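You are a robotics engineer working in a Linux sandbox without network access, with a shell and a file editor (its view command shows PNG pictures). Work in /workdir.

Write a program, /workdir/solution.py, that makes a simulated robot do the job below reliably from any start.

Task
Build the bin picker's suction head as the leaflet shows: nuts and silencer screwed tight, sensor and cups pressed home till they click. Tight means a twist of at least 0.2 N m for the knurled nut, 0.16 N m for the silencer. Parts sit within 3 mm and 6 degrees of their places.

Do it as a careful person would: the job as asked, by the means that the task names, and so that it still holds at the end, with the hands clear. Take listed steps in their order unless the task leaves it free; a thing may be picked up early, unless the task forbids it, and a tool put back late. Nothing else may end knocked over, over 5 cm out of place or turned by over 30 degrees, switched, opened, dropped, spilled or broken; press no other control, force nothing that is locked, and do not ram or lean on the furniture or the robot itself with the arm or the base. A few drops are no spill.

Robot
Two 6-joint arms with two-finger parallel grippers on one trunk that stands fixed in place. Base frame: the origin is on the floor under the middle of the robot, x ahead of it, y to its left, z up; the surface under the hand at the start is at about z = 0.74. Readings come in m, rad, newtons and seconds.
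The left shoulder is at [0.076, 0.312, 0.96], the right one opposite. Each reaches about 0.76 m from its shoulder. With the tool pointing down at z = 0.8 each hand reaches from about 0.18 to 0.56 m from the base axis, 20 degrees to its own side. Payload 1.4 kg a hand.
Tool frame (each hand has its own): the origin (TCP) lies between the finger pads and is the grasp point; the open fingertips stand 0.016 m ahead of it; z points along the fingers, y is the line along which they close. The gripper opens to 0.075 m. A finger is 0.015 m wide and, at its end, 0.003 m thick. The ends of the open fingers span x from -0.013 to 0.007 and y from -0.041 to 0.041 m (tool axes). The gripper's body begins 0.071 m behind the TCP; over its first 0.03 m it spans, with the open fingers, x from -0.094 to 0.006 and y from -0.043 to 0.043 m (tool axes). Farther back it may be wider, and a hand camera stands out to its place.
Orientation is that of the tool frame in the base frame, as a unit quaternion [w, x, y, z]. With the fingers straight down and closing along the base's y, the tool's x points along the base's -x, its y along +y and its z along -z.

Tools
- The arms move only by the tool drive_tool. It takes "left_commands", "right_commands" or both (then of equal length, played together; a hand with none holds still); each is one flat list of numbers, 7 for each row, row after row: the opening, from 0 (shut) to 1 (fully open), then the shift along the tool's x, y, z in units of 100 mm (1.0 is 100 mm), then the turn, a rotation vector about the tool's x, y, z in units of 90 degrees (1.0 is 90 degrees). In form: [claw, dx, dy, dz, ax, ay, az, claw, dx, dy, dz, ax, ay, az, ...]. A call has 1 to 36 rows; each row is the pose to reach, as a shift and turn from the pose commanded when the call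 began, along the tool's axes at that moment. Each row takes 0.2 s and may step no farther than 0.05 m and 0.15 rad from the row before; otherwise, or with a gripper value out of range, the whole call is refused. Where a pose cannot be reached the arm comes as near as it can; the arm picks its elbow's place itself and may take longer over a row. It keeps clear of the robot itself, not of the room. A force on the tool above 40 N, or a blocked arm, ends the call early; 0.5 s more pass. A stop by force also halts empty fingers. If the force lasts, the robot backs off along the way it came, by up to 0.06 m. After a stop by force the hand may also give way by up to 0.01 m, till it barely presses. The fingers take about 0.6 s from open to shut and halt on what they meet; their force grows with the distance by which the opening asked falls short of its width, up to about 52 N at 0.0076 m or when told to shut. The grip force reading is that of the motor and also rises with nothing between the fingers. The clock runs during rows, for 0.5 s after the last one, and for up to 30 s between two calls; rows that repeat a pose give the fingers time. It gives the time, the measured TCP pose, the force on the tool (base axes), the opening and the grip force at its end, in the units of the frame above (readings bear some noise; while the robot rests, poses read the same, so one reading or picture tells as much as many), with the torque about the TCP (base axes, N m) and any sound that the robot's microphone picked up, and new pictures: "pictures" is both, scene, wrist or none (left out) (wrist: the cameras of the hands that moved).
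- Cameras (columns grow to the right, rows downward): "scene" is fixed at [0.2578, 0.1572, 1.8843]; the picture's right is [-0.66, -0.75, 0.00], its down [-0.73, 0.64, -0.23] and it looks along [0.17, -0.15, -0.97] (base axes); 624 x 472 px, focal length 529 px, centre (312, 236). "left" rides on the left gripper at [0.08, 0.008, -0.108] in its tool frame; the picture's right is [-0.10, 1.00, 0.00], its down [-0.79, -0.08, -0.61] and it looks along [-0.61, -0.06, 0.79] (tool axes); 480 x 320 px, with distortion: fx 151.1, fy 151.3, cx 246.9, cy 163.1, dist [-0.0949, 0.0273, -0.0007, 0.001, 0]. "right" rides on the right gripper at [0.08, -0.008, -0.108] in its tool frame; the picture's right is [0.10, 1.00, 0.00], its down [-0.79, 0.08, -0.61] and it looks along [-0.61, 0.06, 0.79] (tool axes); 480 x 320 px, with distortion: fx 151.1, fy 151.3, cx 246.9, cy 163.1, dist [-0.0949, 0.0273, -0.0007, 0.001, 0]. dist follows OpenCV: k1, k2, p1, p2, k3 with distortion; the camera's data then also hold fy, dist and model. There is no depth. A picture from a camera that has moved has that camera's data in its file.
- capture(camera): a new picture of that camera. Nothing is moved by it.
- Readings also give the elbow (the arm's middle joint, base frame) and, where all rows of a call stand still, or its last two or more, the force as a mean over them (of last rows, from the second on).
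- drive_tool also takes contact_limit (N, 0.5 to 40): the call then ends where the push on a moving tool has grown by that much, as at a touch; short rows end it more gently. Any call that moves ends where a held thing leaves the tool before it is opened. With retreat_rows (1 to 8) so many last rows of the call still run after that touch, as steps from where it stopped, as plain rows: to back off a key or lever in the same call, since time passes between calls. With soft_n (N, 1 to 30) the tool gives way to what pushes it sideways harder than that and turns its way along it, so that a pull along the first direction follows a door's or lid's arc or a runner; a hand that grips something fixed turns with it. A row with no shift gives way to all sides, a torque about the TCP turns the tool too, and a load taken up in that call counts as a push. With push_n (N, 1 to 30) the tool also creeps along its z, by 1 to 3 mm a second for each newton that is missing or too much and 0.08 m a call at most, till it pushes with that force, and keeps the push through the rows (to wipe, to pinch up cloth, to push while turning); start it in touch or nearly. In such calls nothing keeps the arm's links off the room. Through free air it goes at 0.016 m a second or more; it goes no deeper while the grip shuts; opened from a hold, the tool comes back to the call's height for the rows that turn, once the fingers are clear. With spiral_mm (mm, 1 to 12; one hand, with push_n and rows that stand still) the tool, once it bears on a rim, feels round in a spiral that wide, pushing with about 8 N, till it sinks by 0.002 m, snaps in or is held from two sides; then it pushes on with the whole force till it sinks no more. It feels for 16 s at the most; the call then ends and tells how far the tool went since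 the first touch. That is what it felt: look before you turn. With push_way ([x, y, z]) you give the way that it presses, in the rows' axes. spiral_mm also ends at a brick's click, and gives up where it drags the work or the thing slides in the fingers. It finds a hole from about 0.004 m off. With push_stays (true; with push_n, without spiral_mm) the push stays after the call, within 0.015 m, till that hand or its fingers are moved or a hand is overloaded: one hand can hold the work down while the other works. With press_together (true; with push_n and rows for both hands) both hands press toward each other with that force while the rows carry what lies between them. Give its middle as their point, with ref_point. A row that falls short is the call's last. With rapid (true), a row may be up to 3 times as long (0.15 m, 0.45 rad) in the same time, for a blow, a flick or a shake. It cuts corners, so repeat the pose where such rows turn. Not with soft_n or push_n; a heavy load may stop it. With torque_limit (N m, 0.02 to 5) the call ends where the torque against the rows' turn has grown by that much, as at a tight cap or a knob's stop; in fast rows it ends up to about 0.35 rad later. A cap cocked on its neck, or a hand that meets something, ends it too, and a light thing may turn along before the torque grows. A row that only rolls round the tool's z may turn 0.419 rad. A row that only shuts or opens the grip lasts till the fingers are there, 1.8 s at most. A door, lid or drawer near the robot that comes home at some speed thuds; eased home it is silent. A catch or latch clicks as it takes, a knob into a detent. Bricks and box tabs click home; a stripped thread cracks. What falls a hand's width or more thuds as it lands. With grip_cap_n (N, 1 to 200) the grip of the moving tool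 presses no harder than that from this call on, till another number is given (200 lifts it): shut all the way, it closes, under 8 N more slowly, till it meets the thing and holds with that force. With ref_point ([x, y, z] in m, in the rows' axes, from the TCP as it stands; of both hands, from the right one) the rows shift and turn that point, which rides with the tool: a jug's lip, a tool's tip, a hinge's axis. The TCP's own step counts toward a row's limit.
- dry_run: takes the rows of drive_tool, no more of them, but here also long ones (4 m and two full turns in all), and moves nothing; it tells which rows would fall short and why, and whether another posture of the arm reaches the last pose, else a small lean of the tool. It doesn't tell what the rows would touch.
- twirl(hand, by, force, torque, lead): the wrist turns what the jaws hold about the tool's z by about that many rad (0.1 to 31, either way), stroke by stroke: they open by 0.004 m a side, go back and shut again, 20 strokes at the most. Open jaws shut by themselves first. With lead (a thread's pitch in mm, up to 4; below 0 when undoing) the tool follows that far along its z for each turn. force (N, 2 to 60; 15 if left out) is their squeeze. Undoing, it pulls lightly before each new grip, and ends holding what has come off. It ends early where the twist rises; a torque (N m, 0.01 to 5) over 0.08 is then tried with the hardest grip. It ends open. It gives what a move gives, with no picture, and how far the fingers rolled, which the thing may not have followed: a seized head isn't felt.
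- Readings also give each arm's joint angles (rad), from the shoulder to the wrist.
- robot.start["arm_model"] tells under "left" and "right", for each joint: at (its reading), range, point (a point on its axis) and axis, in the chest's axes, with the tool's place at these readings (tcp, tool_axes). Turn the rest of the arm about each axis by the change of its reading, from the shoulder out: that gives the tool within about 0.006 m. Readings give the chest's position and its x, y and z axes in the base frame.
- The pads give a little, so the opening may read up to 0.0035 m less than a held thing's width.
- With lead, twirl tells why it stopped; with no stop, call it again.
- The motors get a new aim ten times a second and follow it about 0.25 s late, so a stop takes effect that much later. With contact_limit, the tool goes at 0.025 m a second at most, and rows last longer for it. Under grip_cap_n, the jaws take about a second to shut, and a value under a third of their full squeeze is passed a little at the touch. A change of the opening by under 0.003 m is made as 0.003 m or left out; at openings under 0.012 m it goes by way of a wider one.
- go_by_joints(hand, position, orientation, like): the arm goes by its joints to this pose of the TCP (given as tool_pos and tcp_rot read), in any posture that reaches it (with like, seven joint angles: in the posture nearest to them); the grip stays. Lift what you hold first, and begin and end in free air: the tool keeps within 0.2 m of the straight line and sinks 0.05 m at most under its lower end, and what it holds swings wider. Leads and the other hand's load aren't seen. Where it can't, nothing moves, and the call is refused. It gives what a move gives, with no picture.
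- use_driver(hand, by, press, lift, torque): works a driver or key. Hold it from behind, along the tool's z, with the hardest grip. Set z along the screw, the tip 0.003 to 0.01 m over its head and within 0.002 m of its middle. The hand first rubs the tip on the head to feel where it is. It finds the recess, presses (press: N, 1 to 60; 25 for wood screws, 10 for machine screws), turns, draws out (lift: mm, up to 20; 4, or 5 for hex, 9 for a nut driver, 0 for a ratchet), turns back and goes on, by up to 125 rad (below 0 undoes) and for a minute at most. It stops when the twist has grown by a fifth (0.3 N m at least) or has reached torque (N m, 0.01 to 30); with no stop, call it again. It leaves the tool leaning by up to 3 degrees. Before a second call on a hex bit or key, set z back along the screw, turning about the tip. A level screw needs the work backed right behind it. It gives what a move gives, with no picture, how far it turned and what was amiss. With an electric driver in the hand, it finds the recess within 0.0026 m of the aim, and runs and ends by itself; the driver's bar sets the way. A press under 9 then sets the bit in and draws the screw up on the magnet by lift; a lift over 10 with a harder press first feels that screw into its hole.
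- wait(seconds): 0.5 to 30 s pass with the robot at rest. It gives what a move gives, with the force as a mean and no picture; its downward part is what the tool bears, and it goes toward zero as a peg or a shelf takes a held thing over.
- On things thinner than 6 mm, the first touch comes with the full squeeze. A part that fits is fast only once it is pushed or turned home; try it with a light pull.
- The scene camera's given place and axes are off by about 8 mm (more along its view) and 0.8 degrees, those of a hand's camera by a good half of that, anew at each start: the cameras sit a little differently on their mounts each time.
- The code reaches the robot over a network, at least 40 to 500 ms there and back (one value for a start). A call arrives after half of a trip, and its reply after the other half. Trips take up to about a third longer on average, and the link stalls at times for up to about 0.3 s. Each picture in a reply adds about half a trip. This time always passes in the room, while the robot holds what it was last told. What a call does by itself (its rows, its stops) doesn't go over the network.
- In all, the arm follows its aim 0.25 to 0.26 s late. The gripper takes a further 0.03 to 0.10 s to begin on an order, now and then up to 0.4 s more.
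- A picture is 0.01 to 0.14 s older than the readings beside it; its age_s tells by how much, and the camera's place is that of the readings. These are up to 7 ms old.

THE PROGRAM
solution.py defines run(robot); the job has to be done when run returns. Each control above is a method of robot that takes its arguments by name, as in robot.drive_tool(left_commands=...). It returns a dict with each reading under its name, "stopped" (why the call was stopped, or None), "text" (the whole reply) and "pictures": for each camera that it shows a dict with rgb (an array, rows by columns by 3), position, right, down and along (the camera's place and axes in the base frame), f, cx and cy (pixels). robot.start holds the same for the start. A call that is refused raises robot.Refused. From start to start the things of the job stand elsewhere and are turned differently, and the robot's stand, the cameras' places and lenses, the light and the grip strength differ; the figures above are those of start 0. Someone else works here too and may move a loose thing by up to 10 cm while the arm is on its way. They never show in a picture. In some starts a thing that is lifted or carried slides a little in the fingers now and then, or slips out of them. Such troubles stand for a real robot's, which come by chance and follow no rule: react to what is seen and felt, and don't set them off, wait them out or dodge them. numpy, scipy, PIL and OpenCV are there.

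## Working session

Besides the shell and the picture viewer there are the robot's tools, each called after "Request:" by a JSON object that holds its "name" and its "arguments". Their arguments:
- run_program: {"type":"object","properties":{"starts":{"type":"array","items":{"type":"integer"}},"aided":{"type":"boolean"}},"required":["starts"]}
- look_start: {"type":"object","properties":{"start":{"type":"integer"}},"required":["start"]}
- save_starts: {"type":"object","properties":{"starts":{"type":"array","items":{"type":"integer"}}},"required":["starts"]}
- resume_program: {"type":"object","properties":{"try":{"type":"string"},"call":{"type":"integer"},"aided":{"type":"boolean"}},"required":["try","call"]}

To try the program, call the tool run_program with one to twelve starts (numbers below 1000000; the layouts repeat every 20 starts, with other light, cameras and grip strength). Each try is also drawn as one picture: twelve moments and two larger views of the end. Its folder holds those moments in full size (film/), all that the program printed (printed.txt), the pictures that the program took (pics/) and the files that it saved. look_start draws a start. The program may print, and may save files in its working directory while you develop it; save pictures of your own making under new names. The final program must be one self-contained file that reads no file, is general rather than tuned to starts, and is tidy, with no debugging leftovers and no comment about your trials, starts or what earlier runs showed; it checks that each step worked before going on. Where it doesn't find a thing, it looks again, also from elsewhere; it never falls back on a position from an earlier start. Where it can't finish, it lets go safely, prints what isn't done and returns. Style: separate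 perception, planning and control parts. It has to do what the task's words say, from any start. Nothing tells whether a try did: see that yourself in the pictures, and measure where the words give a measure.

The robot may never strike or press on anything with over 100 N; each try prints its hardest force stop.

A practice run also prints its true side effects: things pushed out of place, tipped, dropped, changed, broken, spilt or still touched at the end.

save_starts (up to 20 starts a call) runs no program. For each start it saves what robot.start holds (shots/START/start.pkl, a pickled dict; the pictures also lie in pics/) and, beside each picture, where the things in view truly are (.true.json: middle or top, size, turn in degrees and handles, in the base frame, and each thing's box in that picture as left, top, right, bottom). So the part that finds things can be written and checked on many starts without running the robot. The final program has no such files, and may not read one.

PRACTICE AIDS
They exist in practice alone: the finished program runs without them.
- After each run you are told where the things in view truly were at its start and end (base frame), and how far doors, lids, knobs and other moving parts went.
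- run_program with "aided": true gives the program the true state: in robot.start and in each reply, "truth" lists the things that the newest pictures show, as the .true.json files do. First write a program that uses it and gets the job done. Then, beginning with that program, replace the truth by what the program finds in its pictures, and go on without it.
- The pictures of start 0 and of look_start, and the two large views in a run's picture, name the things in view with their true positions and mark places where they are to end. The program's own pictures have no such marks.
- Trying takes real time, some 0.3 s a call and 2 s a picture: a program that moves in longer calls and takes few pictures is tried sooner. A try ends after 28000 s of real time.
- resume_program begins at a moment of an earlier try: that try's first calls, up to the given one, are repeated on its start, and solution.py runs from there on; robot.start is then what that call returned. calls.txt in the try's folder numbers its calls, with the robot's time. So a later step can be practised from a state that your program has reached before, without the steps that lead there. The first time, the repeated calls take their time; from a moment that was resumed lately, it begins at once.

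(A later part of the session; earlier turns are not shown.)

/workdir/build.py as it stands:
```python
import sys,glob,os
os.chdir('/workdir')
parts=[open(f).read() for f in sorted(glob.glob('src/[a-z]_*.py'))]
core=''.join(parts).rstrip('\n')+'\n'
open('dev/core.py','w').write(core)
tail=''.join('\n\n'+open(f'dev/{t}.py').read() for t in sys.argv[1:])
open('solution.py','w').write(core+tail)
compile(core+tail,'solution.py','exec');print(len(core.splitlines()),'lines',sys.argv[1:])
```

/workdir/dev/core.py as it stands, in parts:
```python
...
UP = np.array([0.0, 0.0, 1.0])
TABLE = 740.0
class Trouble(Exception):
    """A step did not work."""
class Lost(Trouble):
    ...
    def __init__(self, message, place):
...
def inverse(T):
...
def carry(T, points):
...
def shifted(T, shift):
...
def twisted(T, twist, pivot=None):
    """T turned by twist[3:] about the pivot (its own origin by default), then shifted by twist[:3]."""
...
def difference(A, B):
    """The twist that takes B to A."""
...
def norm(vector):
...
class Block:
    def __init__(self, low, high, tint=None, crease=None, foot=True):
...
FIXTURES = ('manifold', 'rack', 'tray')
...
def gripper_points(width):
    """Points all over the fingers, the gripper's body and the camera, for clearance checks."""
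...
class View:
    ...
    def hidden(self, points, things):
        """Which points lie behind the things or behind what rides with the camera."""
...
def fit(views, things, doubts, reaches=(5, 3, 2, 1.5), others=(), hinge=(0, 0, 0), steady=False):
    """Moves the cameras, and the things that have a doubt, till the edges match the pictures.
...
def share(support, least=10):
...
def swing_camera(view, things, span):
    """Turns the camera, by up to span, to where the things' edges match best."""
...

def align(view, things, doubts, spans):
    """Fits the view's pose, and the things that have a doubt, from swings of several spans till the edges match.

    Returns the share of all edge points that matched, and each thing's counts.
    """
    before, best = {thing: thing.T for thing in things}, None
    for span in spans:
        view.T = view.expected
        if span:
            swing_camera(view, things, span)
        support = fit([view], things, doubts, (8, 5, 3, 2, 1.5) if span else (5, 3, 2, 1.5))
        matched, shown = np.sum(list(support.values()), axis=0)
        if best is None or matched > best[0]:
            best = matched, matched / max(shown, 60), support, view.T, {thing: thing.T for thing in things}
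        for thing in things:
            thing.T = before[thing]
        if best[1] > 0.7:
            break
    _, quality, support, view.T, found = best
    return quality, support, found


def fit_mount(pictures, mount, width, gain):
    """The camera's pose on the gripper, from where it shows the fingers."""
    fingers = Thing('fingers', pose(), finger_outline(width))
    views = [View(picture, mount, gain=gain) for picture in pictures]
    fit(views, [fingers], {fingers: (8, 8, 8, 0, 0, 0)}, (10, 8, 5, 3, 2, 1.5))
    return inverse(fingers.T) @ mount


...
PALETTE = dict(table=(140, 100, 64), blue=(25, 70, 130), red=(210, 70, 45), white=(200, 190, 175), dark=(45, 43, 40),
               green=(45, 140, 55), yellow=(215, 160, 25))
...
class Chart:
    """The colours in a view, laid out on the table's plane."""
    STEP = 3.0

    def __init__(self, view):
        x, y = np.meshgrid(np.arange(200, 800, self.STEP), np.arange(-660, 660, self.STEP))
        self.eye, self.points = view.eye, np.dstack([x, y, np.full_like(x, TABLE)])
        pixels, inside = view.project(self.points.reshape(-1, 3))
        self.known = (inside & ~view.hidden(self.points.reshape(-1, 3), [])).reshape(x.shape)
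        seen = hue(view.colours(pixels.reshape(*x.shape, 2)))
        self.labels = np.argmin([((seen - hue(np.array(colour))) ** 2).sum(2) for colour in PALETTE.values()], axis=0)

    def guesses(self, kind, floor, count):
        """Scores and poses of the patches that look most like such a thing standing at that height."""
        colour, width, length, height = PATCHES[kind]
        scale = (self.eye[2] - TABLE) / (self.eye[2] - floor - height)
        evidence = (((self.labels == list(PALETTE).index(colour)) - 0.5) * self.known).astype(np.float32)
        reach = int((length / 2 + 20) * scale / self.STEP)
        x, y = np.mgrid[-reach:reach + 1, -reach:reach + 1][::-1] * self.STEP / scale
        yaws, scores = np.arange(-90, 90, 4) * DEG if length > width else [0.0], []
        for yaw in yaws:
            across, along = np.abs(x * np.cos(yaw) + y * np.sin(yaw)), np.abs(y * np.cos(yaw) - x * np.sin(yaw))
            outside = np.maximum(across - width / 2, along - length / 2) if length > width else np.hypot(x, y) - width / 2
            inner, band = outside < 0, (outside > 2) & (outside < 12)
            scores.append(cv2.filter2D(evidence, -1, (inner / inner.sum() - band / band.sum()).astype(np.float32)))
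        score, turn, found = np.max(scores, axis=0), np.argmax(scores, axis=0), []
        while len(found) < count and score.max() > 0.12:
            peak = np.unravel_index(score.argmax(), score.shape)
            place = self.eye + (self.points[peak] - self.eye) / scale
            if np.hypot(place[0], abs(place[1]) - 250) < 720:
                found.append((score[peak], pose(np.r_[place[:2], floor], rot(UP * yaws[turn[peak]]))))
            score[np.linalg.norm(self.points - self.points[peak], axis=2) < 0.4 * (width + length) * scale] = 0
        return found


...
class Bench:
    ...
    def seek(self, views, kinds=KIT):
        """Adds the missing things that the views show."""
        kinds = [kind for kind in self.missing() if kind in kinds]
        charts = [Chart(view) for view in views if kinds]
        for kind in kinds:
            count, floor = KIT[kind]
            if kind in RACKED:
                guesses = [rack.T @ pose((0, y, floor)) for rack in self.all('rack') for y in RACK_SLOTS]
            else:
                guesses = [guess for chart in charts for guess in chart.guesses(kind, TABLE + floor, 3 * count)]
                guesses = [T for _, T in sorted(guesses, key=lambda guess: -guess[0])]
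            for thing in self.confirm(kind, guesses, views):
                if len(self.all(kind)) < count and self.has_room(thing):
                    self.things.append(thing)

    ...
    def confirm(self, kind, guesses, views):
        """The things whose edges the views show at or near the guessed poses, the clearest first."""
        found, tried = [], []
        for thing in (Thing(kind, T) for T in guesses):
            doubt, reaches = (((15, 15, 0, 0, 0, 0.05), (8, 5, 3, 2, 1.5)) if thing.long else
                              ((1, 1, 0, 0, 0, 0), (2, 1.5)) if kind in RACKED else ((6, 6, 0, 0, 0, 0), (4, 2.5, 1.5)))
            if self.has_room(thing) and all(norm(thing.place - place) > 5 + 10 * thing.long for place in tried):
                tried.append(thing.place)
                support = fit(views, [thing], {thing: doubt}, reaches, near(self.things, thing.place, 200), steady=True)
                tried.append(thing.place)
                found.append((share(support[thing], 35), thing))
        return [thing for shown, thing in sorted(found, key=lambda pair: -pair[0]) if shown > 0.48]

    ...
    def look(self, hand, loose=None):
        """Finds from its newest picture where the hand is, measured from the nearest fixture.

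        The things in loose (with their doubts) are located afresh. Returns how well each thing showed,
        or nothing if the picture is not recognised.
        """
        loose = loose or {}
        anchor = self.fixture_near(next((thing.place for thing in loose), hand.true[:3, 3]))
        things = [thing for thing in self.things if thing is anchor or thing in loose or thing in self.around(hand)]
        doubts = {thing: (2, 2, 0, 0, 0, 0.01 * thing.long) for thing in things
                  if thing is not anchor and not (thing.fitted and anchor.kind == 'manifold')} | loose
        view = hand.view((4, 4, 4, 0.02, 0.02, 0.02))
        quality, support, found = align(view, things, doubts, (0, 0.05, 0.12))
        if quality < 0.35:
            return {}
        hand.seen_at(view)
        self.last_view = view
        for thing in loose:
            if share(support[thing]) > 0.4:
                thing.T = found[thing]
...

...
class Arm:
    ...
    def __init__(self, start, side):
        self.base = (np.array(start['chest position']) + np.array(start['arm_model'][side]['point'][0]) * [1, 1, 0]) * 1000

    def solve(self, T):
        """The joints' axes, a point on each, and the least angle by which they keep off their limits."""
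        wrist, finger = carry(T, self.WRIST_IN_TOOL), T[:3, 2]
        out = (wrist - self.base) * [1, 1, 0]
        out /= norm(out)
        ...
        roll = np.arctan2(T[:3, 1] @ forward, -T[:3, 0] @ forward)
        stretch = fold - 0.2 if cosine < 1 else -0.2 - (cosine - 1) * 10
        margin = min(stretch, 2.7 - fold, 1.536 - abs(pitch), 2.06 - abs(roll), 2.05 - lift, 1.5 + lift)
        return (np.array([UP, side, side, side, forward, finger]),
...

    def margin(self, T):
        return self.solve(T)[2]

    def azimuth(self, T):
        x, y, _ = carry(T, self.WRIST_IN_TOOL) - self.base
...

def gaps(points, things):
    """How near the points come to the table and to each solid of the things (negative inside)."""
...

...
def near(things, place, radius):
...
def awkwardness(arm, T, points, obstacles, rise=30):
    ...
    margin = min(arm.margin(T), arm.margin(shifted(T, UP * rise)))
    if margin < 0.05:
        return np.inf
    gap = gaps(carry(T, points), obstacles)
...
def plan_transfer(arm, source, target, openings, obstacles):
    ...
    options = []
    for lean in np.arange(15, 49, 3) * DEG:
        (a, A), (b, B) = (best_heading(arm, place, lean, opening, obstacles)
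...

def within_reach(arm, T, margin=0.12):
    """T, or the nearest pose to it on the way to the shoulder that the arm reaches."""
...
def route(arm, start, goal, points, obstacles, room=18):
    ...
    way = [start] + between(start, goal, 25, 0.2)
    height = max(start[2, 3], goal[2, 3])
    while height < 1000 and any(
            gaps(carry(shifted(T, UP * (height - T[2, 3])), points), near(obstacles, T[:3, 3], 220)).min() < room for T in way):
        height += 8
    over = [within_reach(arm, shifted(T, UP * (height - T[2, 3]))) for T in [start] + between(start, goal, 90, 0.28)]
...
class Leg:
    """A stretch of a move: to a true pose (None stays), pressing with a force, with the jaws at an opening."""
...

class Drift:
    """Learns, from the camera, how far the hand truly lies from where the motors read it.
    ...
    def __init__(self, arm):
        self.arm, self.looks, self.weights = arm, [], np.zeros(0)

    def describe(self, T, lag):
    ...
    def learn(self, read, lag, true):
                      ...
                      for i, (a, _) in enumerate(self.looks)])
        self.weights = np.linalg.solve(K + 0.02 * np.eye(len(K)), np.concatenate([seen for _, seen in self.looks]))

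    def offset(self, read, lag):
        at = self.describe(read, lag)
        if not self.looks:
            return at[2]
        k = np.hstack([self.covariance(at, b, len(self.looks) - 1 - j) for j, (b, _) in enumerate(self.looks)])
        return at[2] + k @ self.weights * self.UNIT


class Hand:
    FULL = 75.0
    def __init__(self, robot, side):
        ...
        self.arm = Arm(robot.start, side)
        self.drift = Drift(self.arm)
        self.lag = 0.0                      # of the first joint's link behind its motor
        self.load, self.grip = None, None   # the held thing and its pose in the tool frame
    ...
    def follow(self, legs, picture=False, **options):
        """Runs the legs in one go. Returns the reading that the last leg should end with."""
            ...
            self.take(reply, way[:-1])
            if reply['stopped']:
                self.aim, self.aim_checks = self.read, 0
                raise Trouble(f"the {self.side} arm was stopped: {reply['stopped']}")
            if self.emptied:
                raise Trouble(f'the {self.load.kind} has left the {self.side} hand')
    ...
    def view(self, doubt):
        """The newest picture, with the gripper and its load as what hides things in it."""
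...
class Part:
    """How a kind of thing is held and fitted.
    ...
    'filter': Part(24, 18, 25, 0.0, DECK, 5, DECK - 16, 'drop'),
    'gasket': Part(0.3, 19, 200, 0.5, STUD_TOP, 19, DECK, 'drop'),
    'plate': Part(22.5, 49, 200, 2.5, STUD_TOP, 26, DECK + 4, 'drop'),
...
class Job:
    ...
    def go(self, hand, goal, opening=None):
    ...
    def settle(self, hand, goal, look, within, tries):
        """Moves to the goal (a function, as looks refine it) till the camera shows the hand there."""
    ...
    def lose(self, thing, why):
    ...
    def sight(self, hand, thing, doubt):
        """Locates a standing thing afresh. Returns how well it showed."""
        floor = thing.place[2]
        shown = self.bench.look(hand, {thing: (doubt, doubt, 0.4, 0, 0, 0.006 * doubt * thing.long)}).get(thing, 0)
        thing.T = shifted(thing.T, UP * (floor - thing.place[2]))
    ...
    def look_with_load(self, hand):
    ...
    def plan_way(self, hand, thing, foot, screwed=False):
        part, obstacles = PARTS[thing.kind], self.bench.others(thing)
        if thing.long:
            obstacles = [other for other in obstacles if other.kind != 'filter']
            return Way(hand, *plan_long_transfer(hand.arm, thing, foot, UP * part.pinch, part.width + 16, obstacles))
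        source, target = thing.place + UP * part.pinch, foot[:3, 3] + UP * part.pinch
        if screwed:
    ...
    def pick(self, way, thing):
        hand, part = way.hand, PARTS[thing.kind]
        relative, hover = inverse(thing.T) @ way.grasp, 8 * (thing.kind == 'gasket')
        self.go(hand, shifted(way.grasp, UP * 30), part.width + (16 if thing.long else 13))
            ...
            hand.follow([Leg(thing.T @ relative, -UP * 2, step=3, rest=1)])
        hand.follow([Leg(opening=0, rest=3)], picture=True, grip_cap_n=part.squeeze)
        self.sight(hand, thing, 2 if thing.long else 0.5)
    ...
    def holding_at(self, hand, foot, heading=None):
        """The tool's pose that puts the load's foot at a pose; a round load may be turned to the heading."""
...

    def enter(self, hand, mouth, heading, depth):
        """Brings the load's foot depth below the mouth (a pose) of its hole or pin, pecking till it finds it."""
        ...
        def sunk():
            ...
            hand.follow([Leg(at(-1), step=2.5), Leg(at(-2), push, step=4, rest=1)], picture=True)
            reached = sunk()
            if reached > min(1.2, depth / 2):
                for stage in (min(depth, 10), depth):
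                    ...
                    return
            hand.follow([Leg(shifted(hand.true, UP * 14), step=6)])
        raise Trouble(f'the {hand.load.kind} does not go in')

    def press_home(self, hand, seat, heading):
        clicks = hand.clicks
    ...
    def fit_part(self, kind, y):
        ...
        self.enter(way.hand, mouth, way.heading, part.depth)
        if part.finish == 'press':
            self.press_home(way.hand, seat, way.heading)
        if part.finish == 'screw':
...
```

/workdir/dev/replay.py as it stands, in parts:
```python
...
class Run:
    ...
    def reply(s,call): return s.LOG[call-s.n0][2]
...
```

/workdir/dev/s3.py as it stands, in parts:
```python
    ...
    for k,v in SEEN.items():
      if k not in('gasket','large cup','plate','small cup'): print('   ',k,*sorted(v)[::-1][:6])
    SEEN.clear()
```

View /workdir/v/c.png

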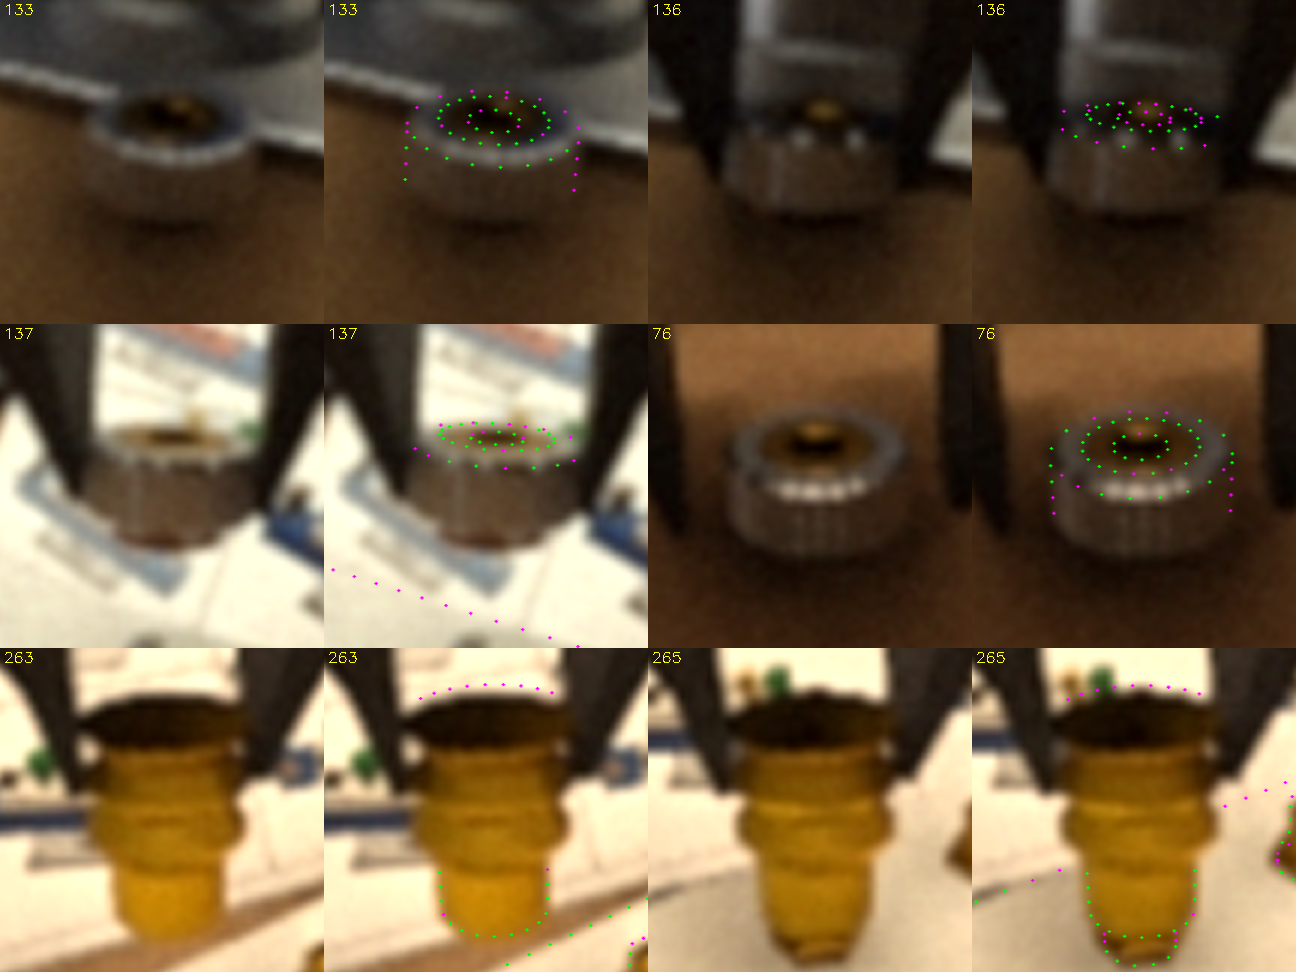

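```bash
cd /workdir && cat > ed.py <<'EOF'
def sub(f,a,b,n=1):
    p='/workdir/src/'+[x for x in __import__('os').listdir('/workdir/src') if x.startswith(f+'_')][0]
    s=open(p).read();assert s.count(a)>=1,(f,a[:60]);assert n==0 or s.count(a)==n,(f,s.count(a),a[:60]);open(p,'w').write(s.replace(a,b))
def cut(f,a,b):
    p='/workdir/src/'+[x for x in __import__('os').listdir('/workdir/src') if x.startswith(f+'_')][0]
    s=open(p).read();i=s.index(a);j=s.index(b,i) if b else len(s);open(p,'w').write(s[:i]+s[j:]);return s[i:j]
def put(f,a,b,new):
    p='/workdir/src/'+[x for x in __import__('os').listdir('/workdir/src') if x.startswith(f+'_')][0]
    s=open(p).read();i=s.index(a);j=s.index(b,i) if b else len(s);open(p,'w').write(s[:i]+new+s[j:])
EOF
python3 - <<'EOF'
from ed import *
# ---- reach with drift
d=cut('f','class Drift:','class Hand:')
d=d.replace('''        self.arm, self.looks, self.weights = arm, [], np.zeros(0)
''','''        self.arm, self.looks, self.weights, self.causes = arm, [], np.zeros(0), np.zeros(len(self.SPREAD))
''').replace('''for _, seen in self.looks]))

''','''for _, seen in self.looks]))
        self.causes = np.vstack([at[0] for at, _ in self.looks]).T @ self.weights

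    def trend(self, read):
        """The offset, roughly and quickly."""
        return self.describe(read, 0)[0] @ self.causes * self.UNIT

''')
sub('e','def gaps(points, things):',d+'def gaps(points, things):')
sub('e','''* [1, 1, 0]) * 1000

''','''* [1, 1, 0]) * 1000
        self.drift = Drift(self)
        self.span = 513.0       # the farthest from the shoulder that the knuckle may go

''')
sub('e','''        stretch = fold - 0.2 if cosine < 1 else -0.2 - (cosine - 1) * 10
''','''        stretch = (self.span - np.hypot(r, z)) / 65
''')
sub('e','''        return self.solve(T)[2]

    def azimuth''','''        return self.solve(twisted(T, -self.drift.trend(T)))[2]

    def azimuth''')
sub('e','''    if margin < 0.05:
''','''    if margin < 0.1:
''')
sub('e','def within_reach(arm, T, margin=0.12):','def within_reach(arm, T, margin=0.2):')
sub('e','''    height = max(start[2, 3], goal[2, 3])
''','''    height = max(start[2, 3], goal[2, 3])
    if norm(difference(goal, start)[:2]) > 60:
        height = max(height, TABLE + 55 - (points @ start[2, :3]).min())
''')
sub('f','''        self.drift = Drift(self.arm)
''','''        self.drift = self.arm.drift
''')
sub('f','''            if reply['stopped']:
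                self.aim, self.aim_checks = self.read, 0
                raise Trouble(f"the {self.side} arm was stopped: {reply['stopped']}")
''','''            short = 'out of reach' in reply['text']
            if short or reply['stopped']:
                self.aim, self.aim_checks = self.read, 0
                self.arm.span -= 4 * short
                raise Trouble(f"the {self.side} arm was stopped: {reply['stopped'] or 'out of reach'}")
''')
# ---- look quality
put('c','def align(view','def fit_mount','''def agreement(support):
    """The share of edge points that matched, but for one thing that may have been moved; none if a fixture is amiss."""
    total = np.sum(list(support.values()), axis=0)
    if any(thing.kind in FIXTURES and counts[1] > max(total[1] / 5, 40) and share(counts) < 0.45 for thing, counts in support.items()):
        return 0.0
    moved = [counts for thing, counts in support.items() if thing.kind not in FIXTURES and share(counts) < 0.3]
    return max(share(total - counts, 60) for counts in [(0, 0), *moved])


def align(view, things, doubts, spans):
    """Fits the view's pose, and the things that have a doubt, from swings of several spans till the edges match.

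    Returns how well they agree, each thing's counts and each thing's pose as fitted.
    """
    before, tries = {thing: thing.T for thing in things}, []
    for span in spans:
        view.T = view.expected
        if span:
            swing_camera(view, things, span)
        support = fit([view], things, doubts, (8, 5, 3, 2, 1.5) if span else (5, 3, 2, 1.5))
        tries.append((agreement(support), support, {thing: thing.T for thing in things}, view.T))
        for thing in things:
            thing.T = before[thing]
        if tries[-1][0] > 0.7:
            break
    quality, support, found, view.T = max(tries, key=lambda result: result[0])
    return quality, support, found


''')
sub('d','if quality < 0.35:','if quality < 0.56:')
# ---- chart: ring template, known things masked
sub('c','''    def __init__(self, view):
        x, y = np.meshgrid''','''    def __init__(self, view, things=()):
        x, y = np.meshgrid''')
sub('c','''(inside & ~view.hidden(self.points.reshape(-1, 3), [])).reshape(x.shape)''','''(inside & ~view.hidden(self.points.reshape(-1, 3), things)).reshape(x.shape)''')
sub('c','''            inner, band = outside < 0, (outside > 2) & (outside < 12)
''','''            core = (np.hypot(x, y) < 7.5) & (kind == 'nut')
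            inner, band = (outside < 0) & ~core, (outside > 2) & (outside < 12)
''')
sub('c','''(inner / inner.sum() - band / band.sum()).astype(np.float32)))''','''kernel.astype(np.float32)))''')
sub('c','''            scores.append(cv2.filter2D''','''            kernel = inner / inner.sum() - (band + 3 * core) / (band + 3 * core).sum()
            scores.append(cv2.filter2D''')
sub('d','''        charts = [Chart(view) for view in views if kinds]''','''        bulky = [thing for thing in self.things if thing.kind in ('manifold', 'gasket', 'plate')]
        charts = [Chart(view, bulky) for view in views if kinds]''')
sub('d','TABLE + floor, 3 * count)]','TABLE + floor, 2 + 3 * count)]')
# ---- pick, gasket depth
sub('g',"Part(0.3, 19, 200, 0.5,","Part(-1, 19, 200, 0.5,")
put('g','''        relative, hover = inverse''','''        hand.follow([Leg(opening=0, rest=3)], picture=True, grip_cap_n=part.squeeze)''','''        relative = inverse(thing.T) @ way.grasp
        self.go(hand, shifted(way.grasp, UP * 30), part.width + (16 if thing.long else 13))
        if (thing.long or self.sight(hand, thing, 1.2) < 0.5) and self.sight(hand, thing, 4) < 0.3:
            self.lose(thing, 'is not where it was')
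        self.settle(hand, lambda: thing.T @ relative, lambda: self.sight(hand, thing, 0.6), (1.7, 1.8), 4)
''')
sub('g','(doubt, doubt, 0.4, 0, 0,','(doubt, doubt, 0.8, 0, 0,')
put('g','''            reached = sunk()
            if reached > min(1.2''','''            hand.follow([Leg(shifted(hand.true, UP * 14), step=6)])''','''            reached, depth = sunk(), min(wanted, 10)
            if min(1.2, depth / 2) < reached < depth - 1:
                hand.follow([Leg(at(-depth), push, step=4, rest=1)], picture=True)
                reached = sunk()
            if reached > min(depth - 1, 7):
                return
''')
sub('g','def enter(self, hand, mouth, heading, depth):','def enter(self, hand, mouth, heading, wanted):')
sub('g','''    def press_home(self''','''    def lower(self, hand, mouth, depth):
        """Lowers a long load along its pins, no farther than leaves the fingers room to open."""
        def at(depth):
            return self.holding_at(hand, shifted(mouth, -UP * depth))

        points, others = np.r_[gripper_points(hand.width), gripper_points(hand.width + 14)], self.bench.others(hand.load)
        while gaps(carry(at(depth), points), near(others, mouth[:3, 3], 100)).min() < 3.5:
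            depth -= 0.5
        self.settle(hand, lambda: at(depth), lambda: self.look_with_load(hand), (4, 1.8), 3)

    def press_home(self''')
sub('g','''        if part.finish == 'press':
''','''        if thing.long:
            self.lower(way.hand, mouth, part.depth)
        if part.finish == 'press':
''')
EOF
python3 build.py devlib && cd dev && python3 s3.py 018 0 1 2 3 | cut -c1-200 | grep -v "rack (\|tray (\|sensor\|nozzle\|filter" ; python3 p1.py 0 16 5 7
```

```text
1478 lines ['devlib']
== start 0
4 19.2307550907135
    silencer (0.93, 431, -18) (0.93, 431, -18) (0.93, 431, -18) (0.3, 460, -360) (0.29, 469, -187) (0.28, 460, -232)
    nut (0.95, 475, 150) (0.86, 427, 203) (0.52, 636, -32) (0.44, 613, 294) (0.35, 723, 190) (0.35, 704, 257)
== start 1
4 16.556252241134644
  gauge [3.9 -4.5 0.0] -0.7 missing [] gas(-1,-1) pla(30,-414) lar(-0,1) lar(0,2) sma(-0,1) sma(0,2) rac(-1,-1) tra(0,1) sen(-0,-1) noz(-1,-1) fil(-1,-1) fil(-1,-1) fil(-0,-1) fil(-1,-1) sil(-0,-0) nu
    silencer (0.91, 374, -49) (0.21, 471, -153) (0.2, 468, 257) (0.12, 470, -148)
    nut (0.78, 479, 221) (0.67, 408, 75) (0.23, 621, 300) (0.23, 525, -28) (0.22, 636, 439) (0.21, 637, 532)
== start 2
4 18.869475841522217
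  gauge [2.1 -0.6 0.0] 0.4 missing [] gas(34,308) pla(0,0) lar(-0,0) lar(-0,1) sma(-0,1) sma(-0,0) rac(-0,-2) tra(-0,0) noz(-0,-2) fil(0,-2) fil(-0,-2) fil(-0,-2) fil(-0,-2) sil(-0,-1) nut(0,-0) nut(-
    silencer (0.92, 495, -57) (0.92, 495, -57) (0.91, 495, -57) (0.2, 485, -34) (0.17, 467, -156) (0.17, 466, 267)
    nut (0.68, 441, 39) (0.65, 503, 125) (0.33, 720, -164) (0.27, 675, 85) (0.27, 672, 67) (0.27, 666, -234)
== start 3
4 19.749533891677856
    silencer (0.88, 498, -110) (0.87, 498, -110) (0.37, 497, -111) (0.32, 459, -363) (0.28, 469, -203) (0.26, 540, -99)
    nut (0.68, 432, 219) (0.65, 497, 26) (0.47, 634, 516) (0.43, 620, 388) (0.24, 669, -247) (0.23, 669, -242)
0
   14s
   nozzle[476, -222] l c=3.7 ln=48 h=-51>[-10]
   filter[476, -180] l c=2.1 ln=42 h=-49>[-21]
   filter[476, -264] r c=2.2 ln=42 h=5>[36]
   filter[476, -306] r c=1.7 ln=36 h=-1>[33]
   filter[476, -390] r c=1.3 ln=33 h=-12>[30]
   gasket[581, -305] r c=1.4 ln=48 h=-0>
   plate[581, 405] l c=0.7 ln=32 h=-0>
   nut[425, 202] l c=3.4 ln=27 h=-15>[34, -66]
   nut[474, 149] r c=4.6 ln=39 h=47>[76, -24]
   silencer[431, -20] l c=3.2 ln=24 h=-41>[40, -60]
   sensor[476, -348] r c=0.7 ln=24 h=-7>[21]
   small cup[476, 292] l c=1.3 ln=33 h=-1>[-28]
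   small cup[476, 416] l c=1.3 ln=30 h=16>[-34]
   large cup[476, 354] l c=2.1 ln=39 h=7>[-52]
   large cup[476, 478] l c=1.3 ln=27 h=23>[-41]
16
   16s
   nozzle[526, -272] l c=inf ln=15 h=-141>[-104] RELAY [400, 0] r c=0.3 ln=15 h=3>[41] | l c=1.3 ln=33 h=-41>[-14]
   filter[526, -230] r c=3.9 ln=48 h=9>[33]
   filter[526, -314] r c=2.5 ln=45 h=-2>[30]
   filter[526, -356] r c=2.1 ln=42 h=-7>[27]
   filter[526, -440] r c=1.9 ln=39 h=-17>[23]
   gasket[631, -355] r c=1.5 ln=50 h=-0>
   plate[631, 355] l c=1.5 ln=50 h=-0>
   nut[477, 108] l c=5.5 ln=42 h=-25>[21, -59]
   nut[497, 57] r c=5.5 ln=42 h=39>[59, -21]
   silencer[570, -175] l c=inf ln=18 h=-133>[-54, -84] RELAY [400, 0] r c=0.4 ln=18 h=14>[41] | l c=4.9 ln=42 h=-41>[36, -64]
   sensor[526, -398] r c=1.2 ln=30 h=-12>[14]
   small cup[526, 242] l c=2.8 ln=48 h=-7>[-30]
   small cup[526, 366] l c=2.5 ln=45 h=8>[-37]
   large cup[526, 304] l c=8.8 ln=48 h=0>[-43]
   large cup[526, 428] l c=2.3 ln=42 h=15>[-43]
5 ;; 7s ;; nut[608, 207] l c=331.0 ln=21 h=0>[24, -56] RELAY [400, 0] l c=326.4 ln=21 h=0>[-41] | l c=3.5 ln=27 h=-41>[34, -66] ;; nut[416, 110] r c=4.6 ln=39 h=49>[76, -24] ;; silencer[610, -136] l c=inf ln=18 h=-128>[30, -50] RELAY [400, 0] r c=3.8 ln=36 h=-33>[41] | l c=3.2 ln=24 h=-41>[40, -60]
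7 ;; 3s ;; nut[526, 186] l c=4.6 ln=39 h=-4>[34, -66] ;; nut[461, 92] r c=4.6 ln=39 h=44>[76, -24] ;; silencer[428, -113] l c=3.2 ln=24 h=-48>[40, -60]
```

```bash
cd /workdir && python3 - <<'EOF'
from ed import *
sub('c','''(inside & ~view.hidden(self.points.reshape(-1, 3), things)).reshape(x.shape)''','''(inside & ~view.hidden(self.points.reshape(-1, 3), [])).reshape(x.shape)''')
sub('c','''for colour in PALETTE.values()], axis=0)
''','''for colour in PALETTE.values()], axis=0)
        self.labels[view.hidden(self.points.reshape(-1, 3), things).reshape(x.shape)] = -1
''')
sub('c','''laid out on the table's plane."""''','''laid out on the table's plane; what the things hide is left blank."""''')
sub('d','share(support[thing], 35), thing','share(support[thing], 150 if thing.long else 35), thing')
sub('d','if shown > 0.48]','if shown > 0.5]')
EOF
python3 build.py devlib && cd dev && sed -i "s/not in('gasket','large cup','plate','small cup')/in('nut','silencer','nozzle','sensor','filter')/; s/\[:6\])/[:{'filter':4,'nut':4}.get(k,2)],end=';')/" s3.py && (python3 s3.py 018 0 1 > /tmp/a.txt & python3 s3.py 018 2 3 > /tmp/b.txt; wait; cat /tmp/a.txt /tmp/b.txt)
```

```text
1479 lines ['devlib']
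== start 0
4 28.666120767593384
  gauge [1.8 1.0 0.0] -0.4 missing [] gas(-1,-1) pla(1,0) lar(0,0) lar(0,1) sma(0,1) sma(0,1) rac(-1,-1) tra(0,1) sen(-0,-0) noz(-1,-1) fil(-1,-1) fil(-1,-1) fil(-1,-1) fil(-1,-0) sil(0,-1) nut(-0,-0) nut(1,-0)
    sensor (0.75, 475, -347) (0.2, 476, -222);    nozzle (0.84, 475, -221) (0.25, 474, -179);    filter (0.7, 474, -263) (0.64, 475, -179) (0.64, 474, -305) (0.62, 473, -389);    silencer (0.93, 431, -18) (0.93, 431, -18);    nut (0.95, 475, 150) (0.86, 427, 203) (0.52, 636, -32) (0.35, 705, 248);== start 1
4 28.982463359832764
  gauge [2.1 -4.3 0.0] -0.5 missing [] gas(-1,-1) pla(0,0) lar(0,0) lar(0,0) sma(0,0) sma(0,1) rac(-1,-1) tra(0,0) sen(-0,-1) noz(-1,-1) fil(-1,-1) fil(-1,-1) fil(-0,-1) fil(-0,-1) sil(-0,-0) nut(0,0) nut(-0,0)
    sensor (0.7, 473, -353) (0.25, 475, -228);    nozzle (0.82, 474, -226) (0.27, 473, -268);    filter (0.64, 473, -311) (0.63, 472, -395) (0.62, 475, -184) (0.61, 474, -268);    silencer (0.71, 372, -48) (0.27, 545, -73);    nut (0.89, 476, 220) (0.82, 406, 73) (0.44, 634, -34) (0.28, 632, 559);== start 2
4 28.48997473716736
  gauge [0.7 -0.3 0.0] 0.3 missing [] gas(-1,-2) pla(-0,0) lar(-0,0) lar(-0,1) sma(-0,0) sma(-0,1) rac(-0,-1) tra(-0,0) sen(0,-2) noz(-0,-2) fil(-0,-2) fil(0,-2) fil(-0,-2) fil(-0,-2) sil(-0,-1) nut(0,-1) nut(-1,-0)
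    sensor (0.68, 479, -351) (0.2, 479, -225);    nozzle (0.79, 477, -224) (0.24, 478, -266);    filter (0.63, 479, -393) (0.61, 477, -182) (0.6, 478, -266) (0.59, 478, -309);    silencer (0.91, 492, -57) (0.9, 492, -57);    nut (0.71, 438, 39) (0.7, 500, 126) (0.26, 717, -230) (0.26, 663, 56);== start 3
4 29.117913722991943
  gauge [2.0 1.1 0.0] -0.3 missing [] gas(-1,-2) pla(0,0) lar(0,1) lar(0,1) sma(0,1) sma(0,1) rac(-1,-1) tra(0,1) sen(-0,-3) noz(-1,-2) fil(-1,-2) fil(-1,-2) fil(-0,-2) fil(-1,-2) sil(-1,-1) nut(-0,0) nut(-1,-0)
    sensor (0.61, 474, -349) (0.24, 477, -222);    nozzle (0.79, 475, -222) (0.23, 474, -180);    filter (0.71, 474, -390) (0.65, 474, -306) (0.64, 475, -180) (0.62, 475, -264);    silencer (0.88, 498, -110) (0.87, 498, -110);    nut (0.68, 432, 219) (0.65, 497, 26) (0.44, 634, 515) (0.43, 620, 388);
```

```bash
cd /workdir && python3 - <<'EOF'
from ed import *
sub('e','np.arange(15, 49, 3)','np.arange(15, 55, 3)')
EOF
python3 build.py devlib
```

```text
1479 lines ['devlib']
```

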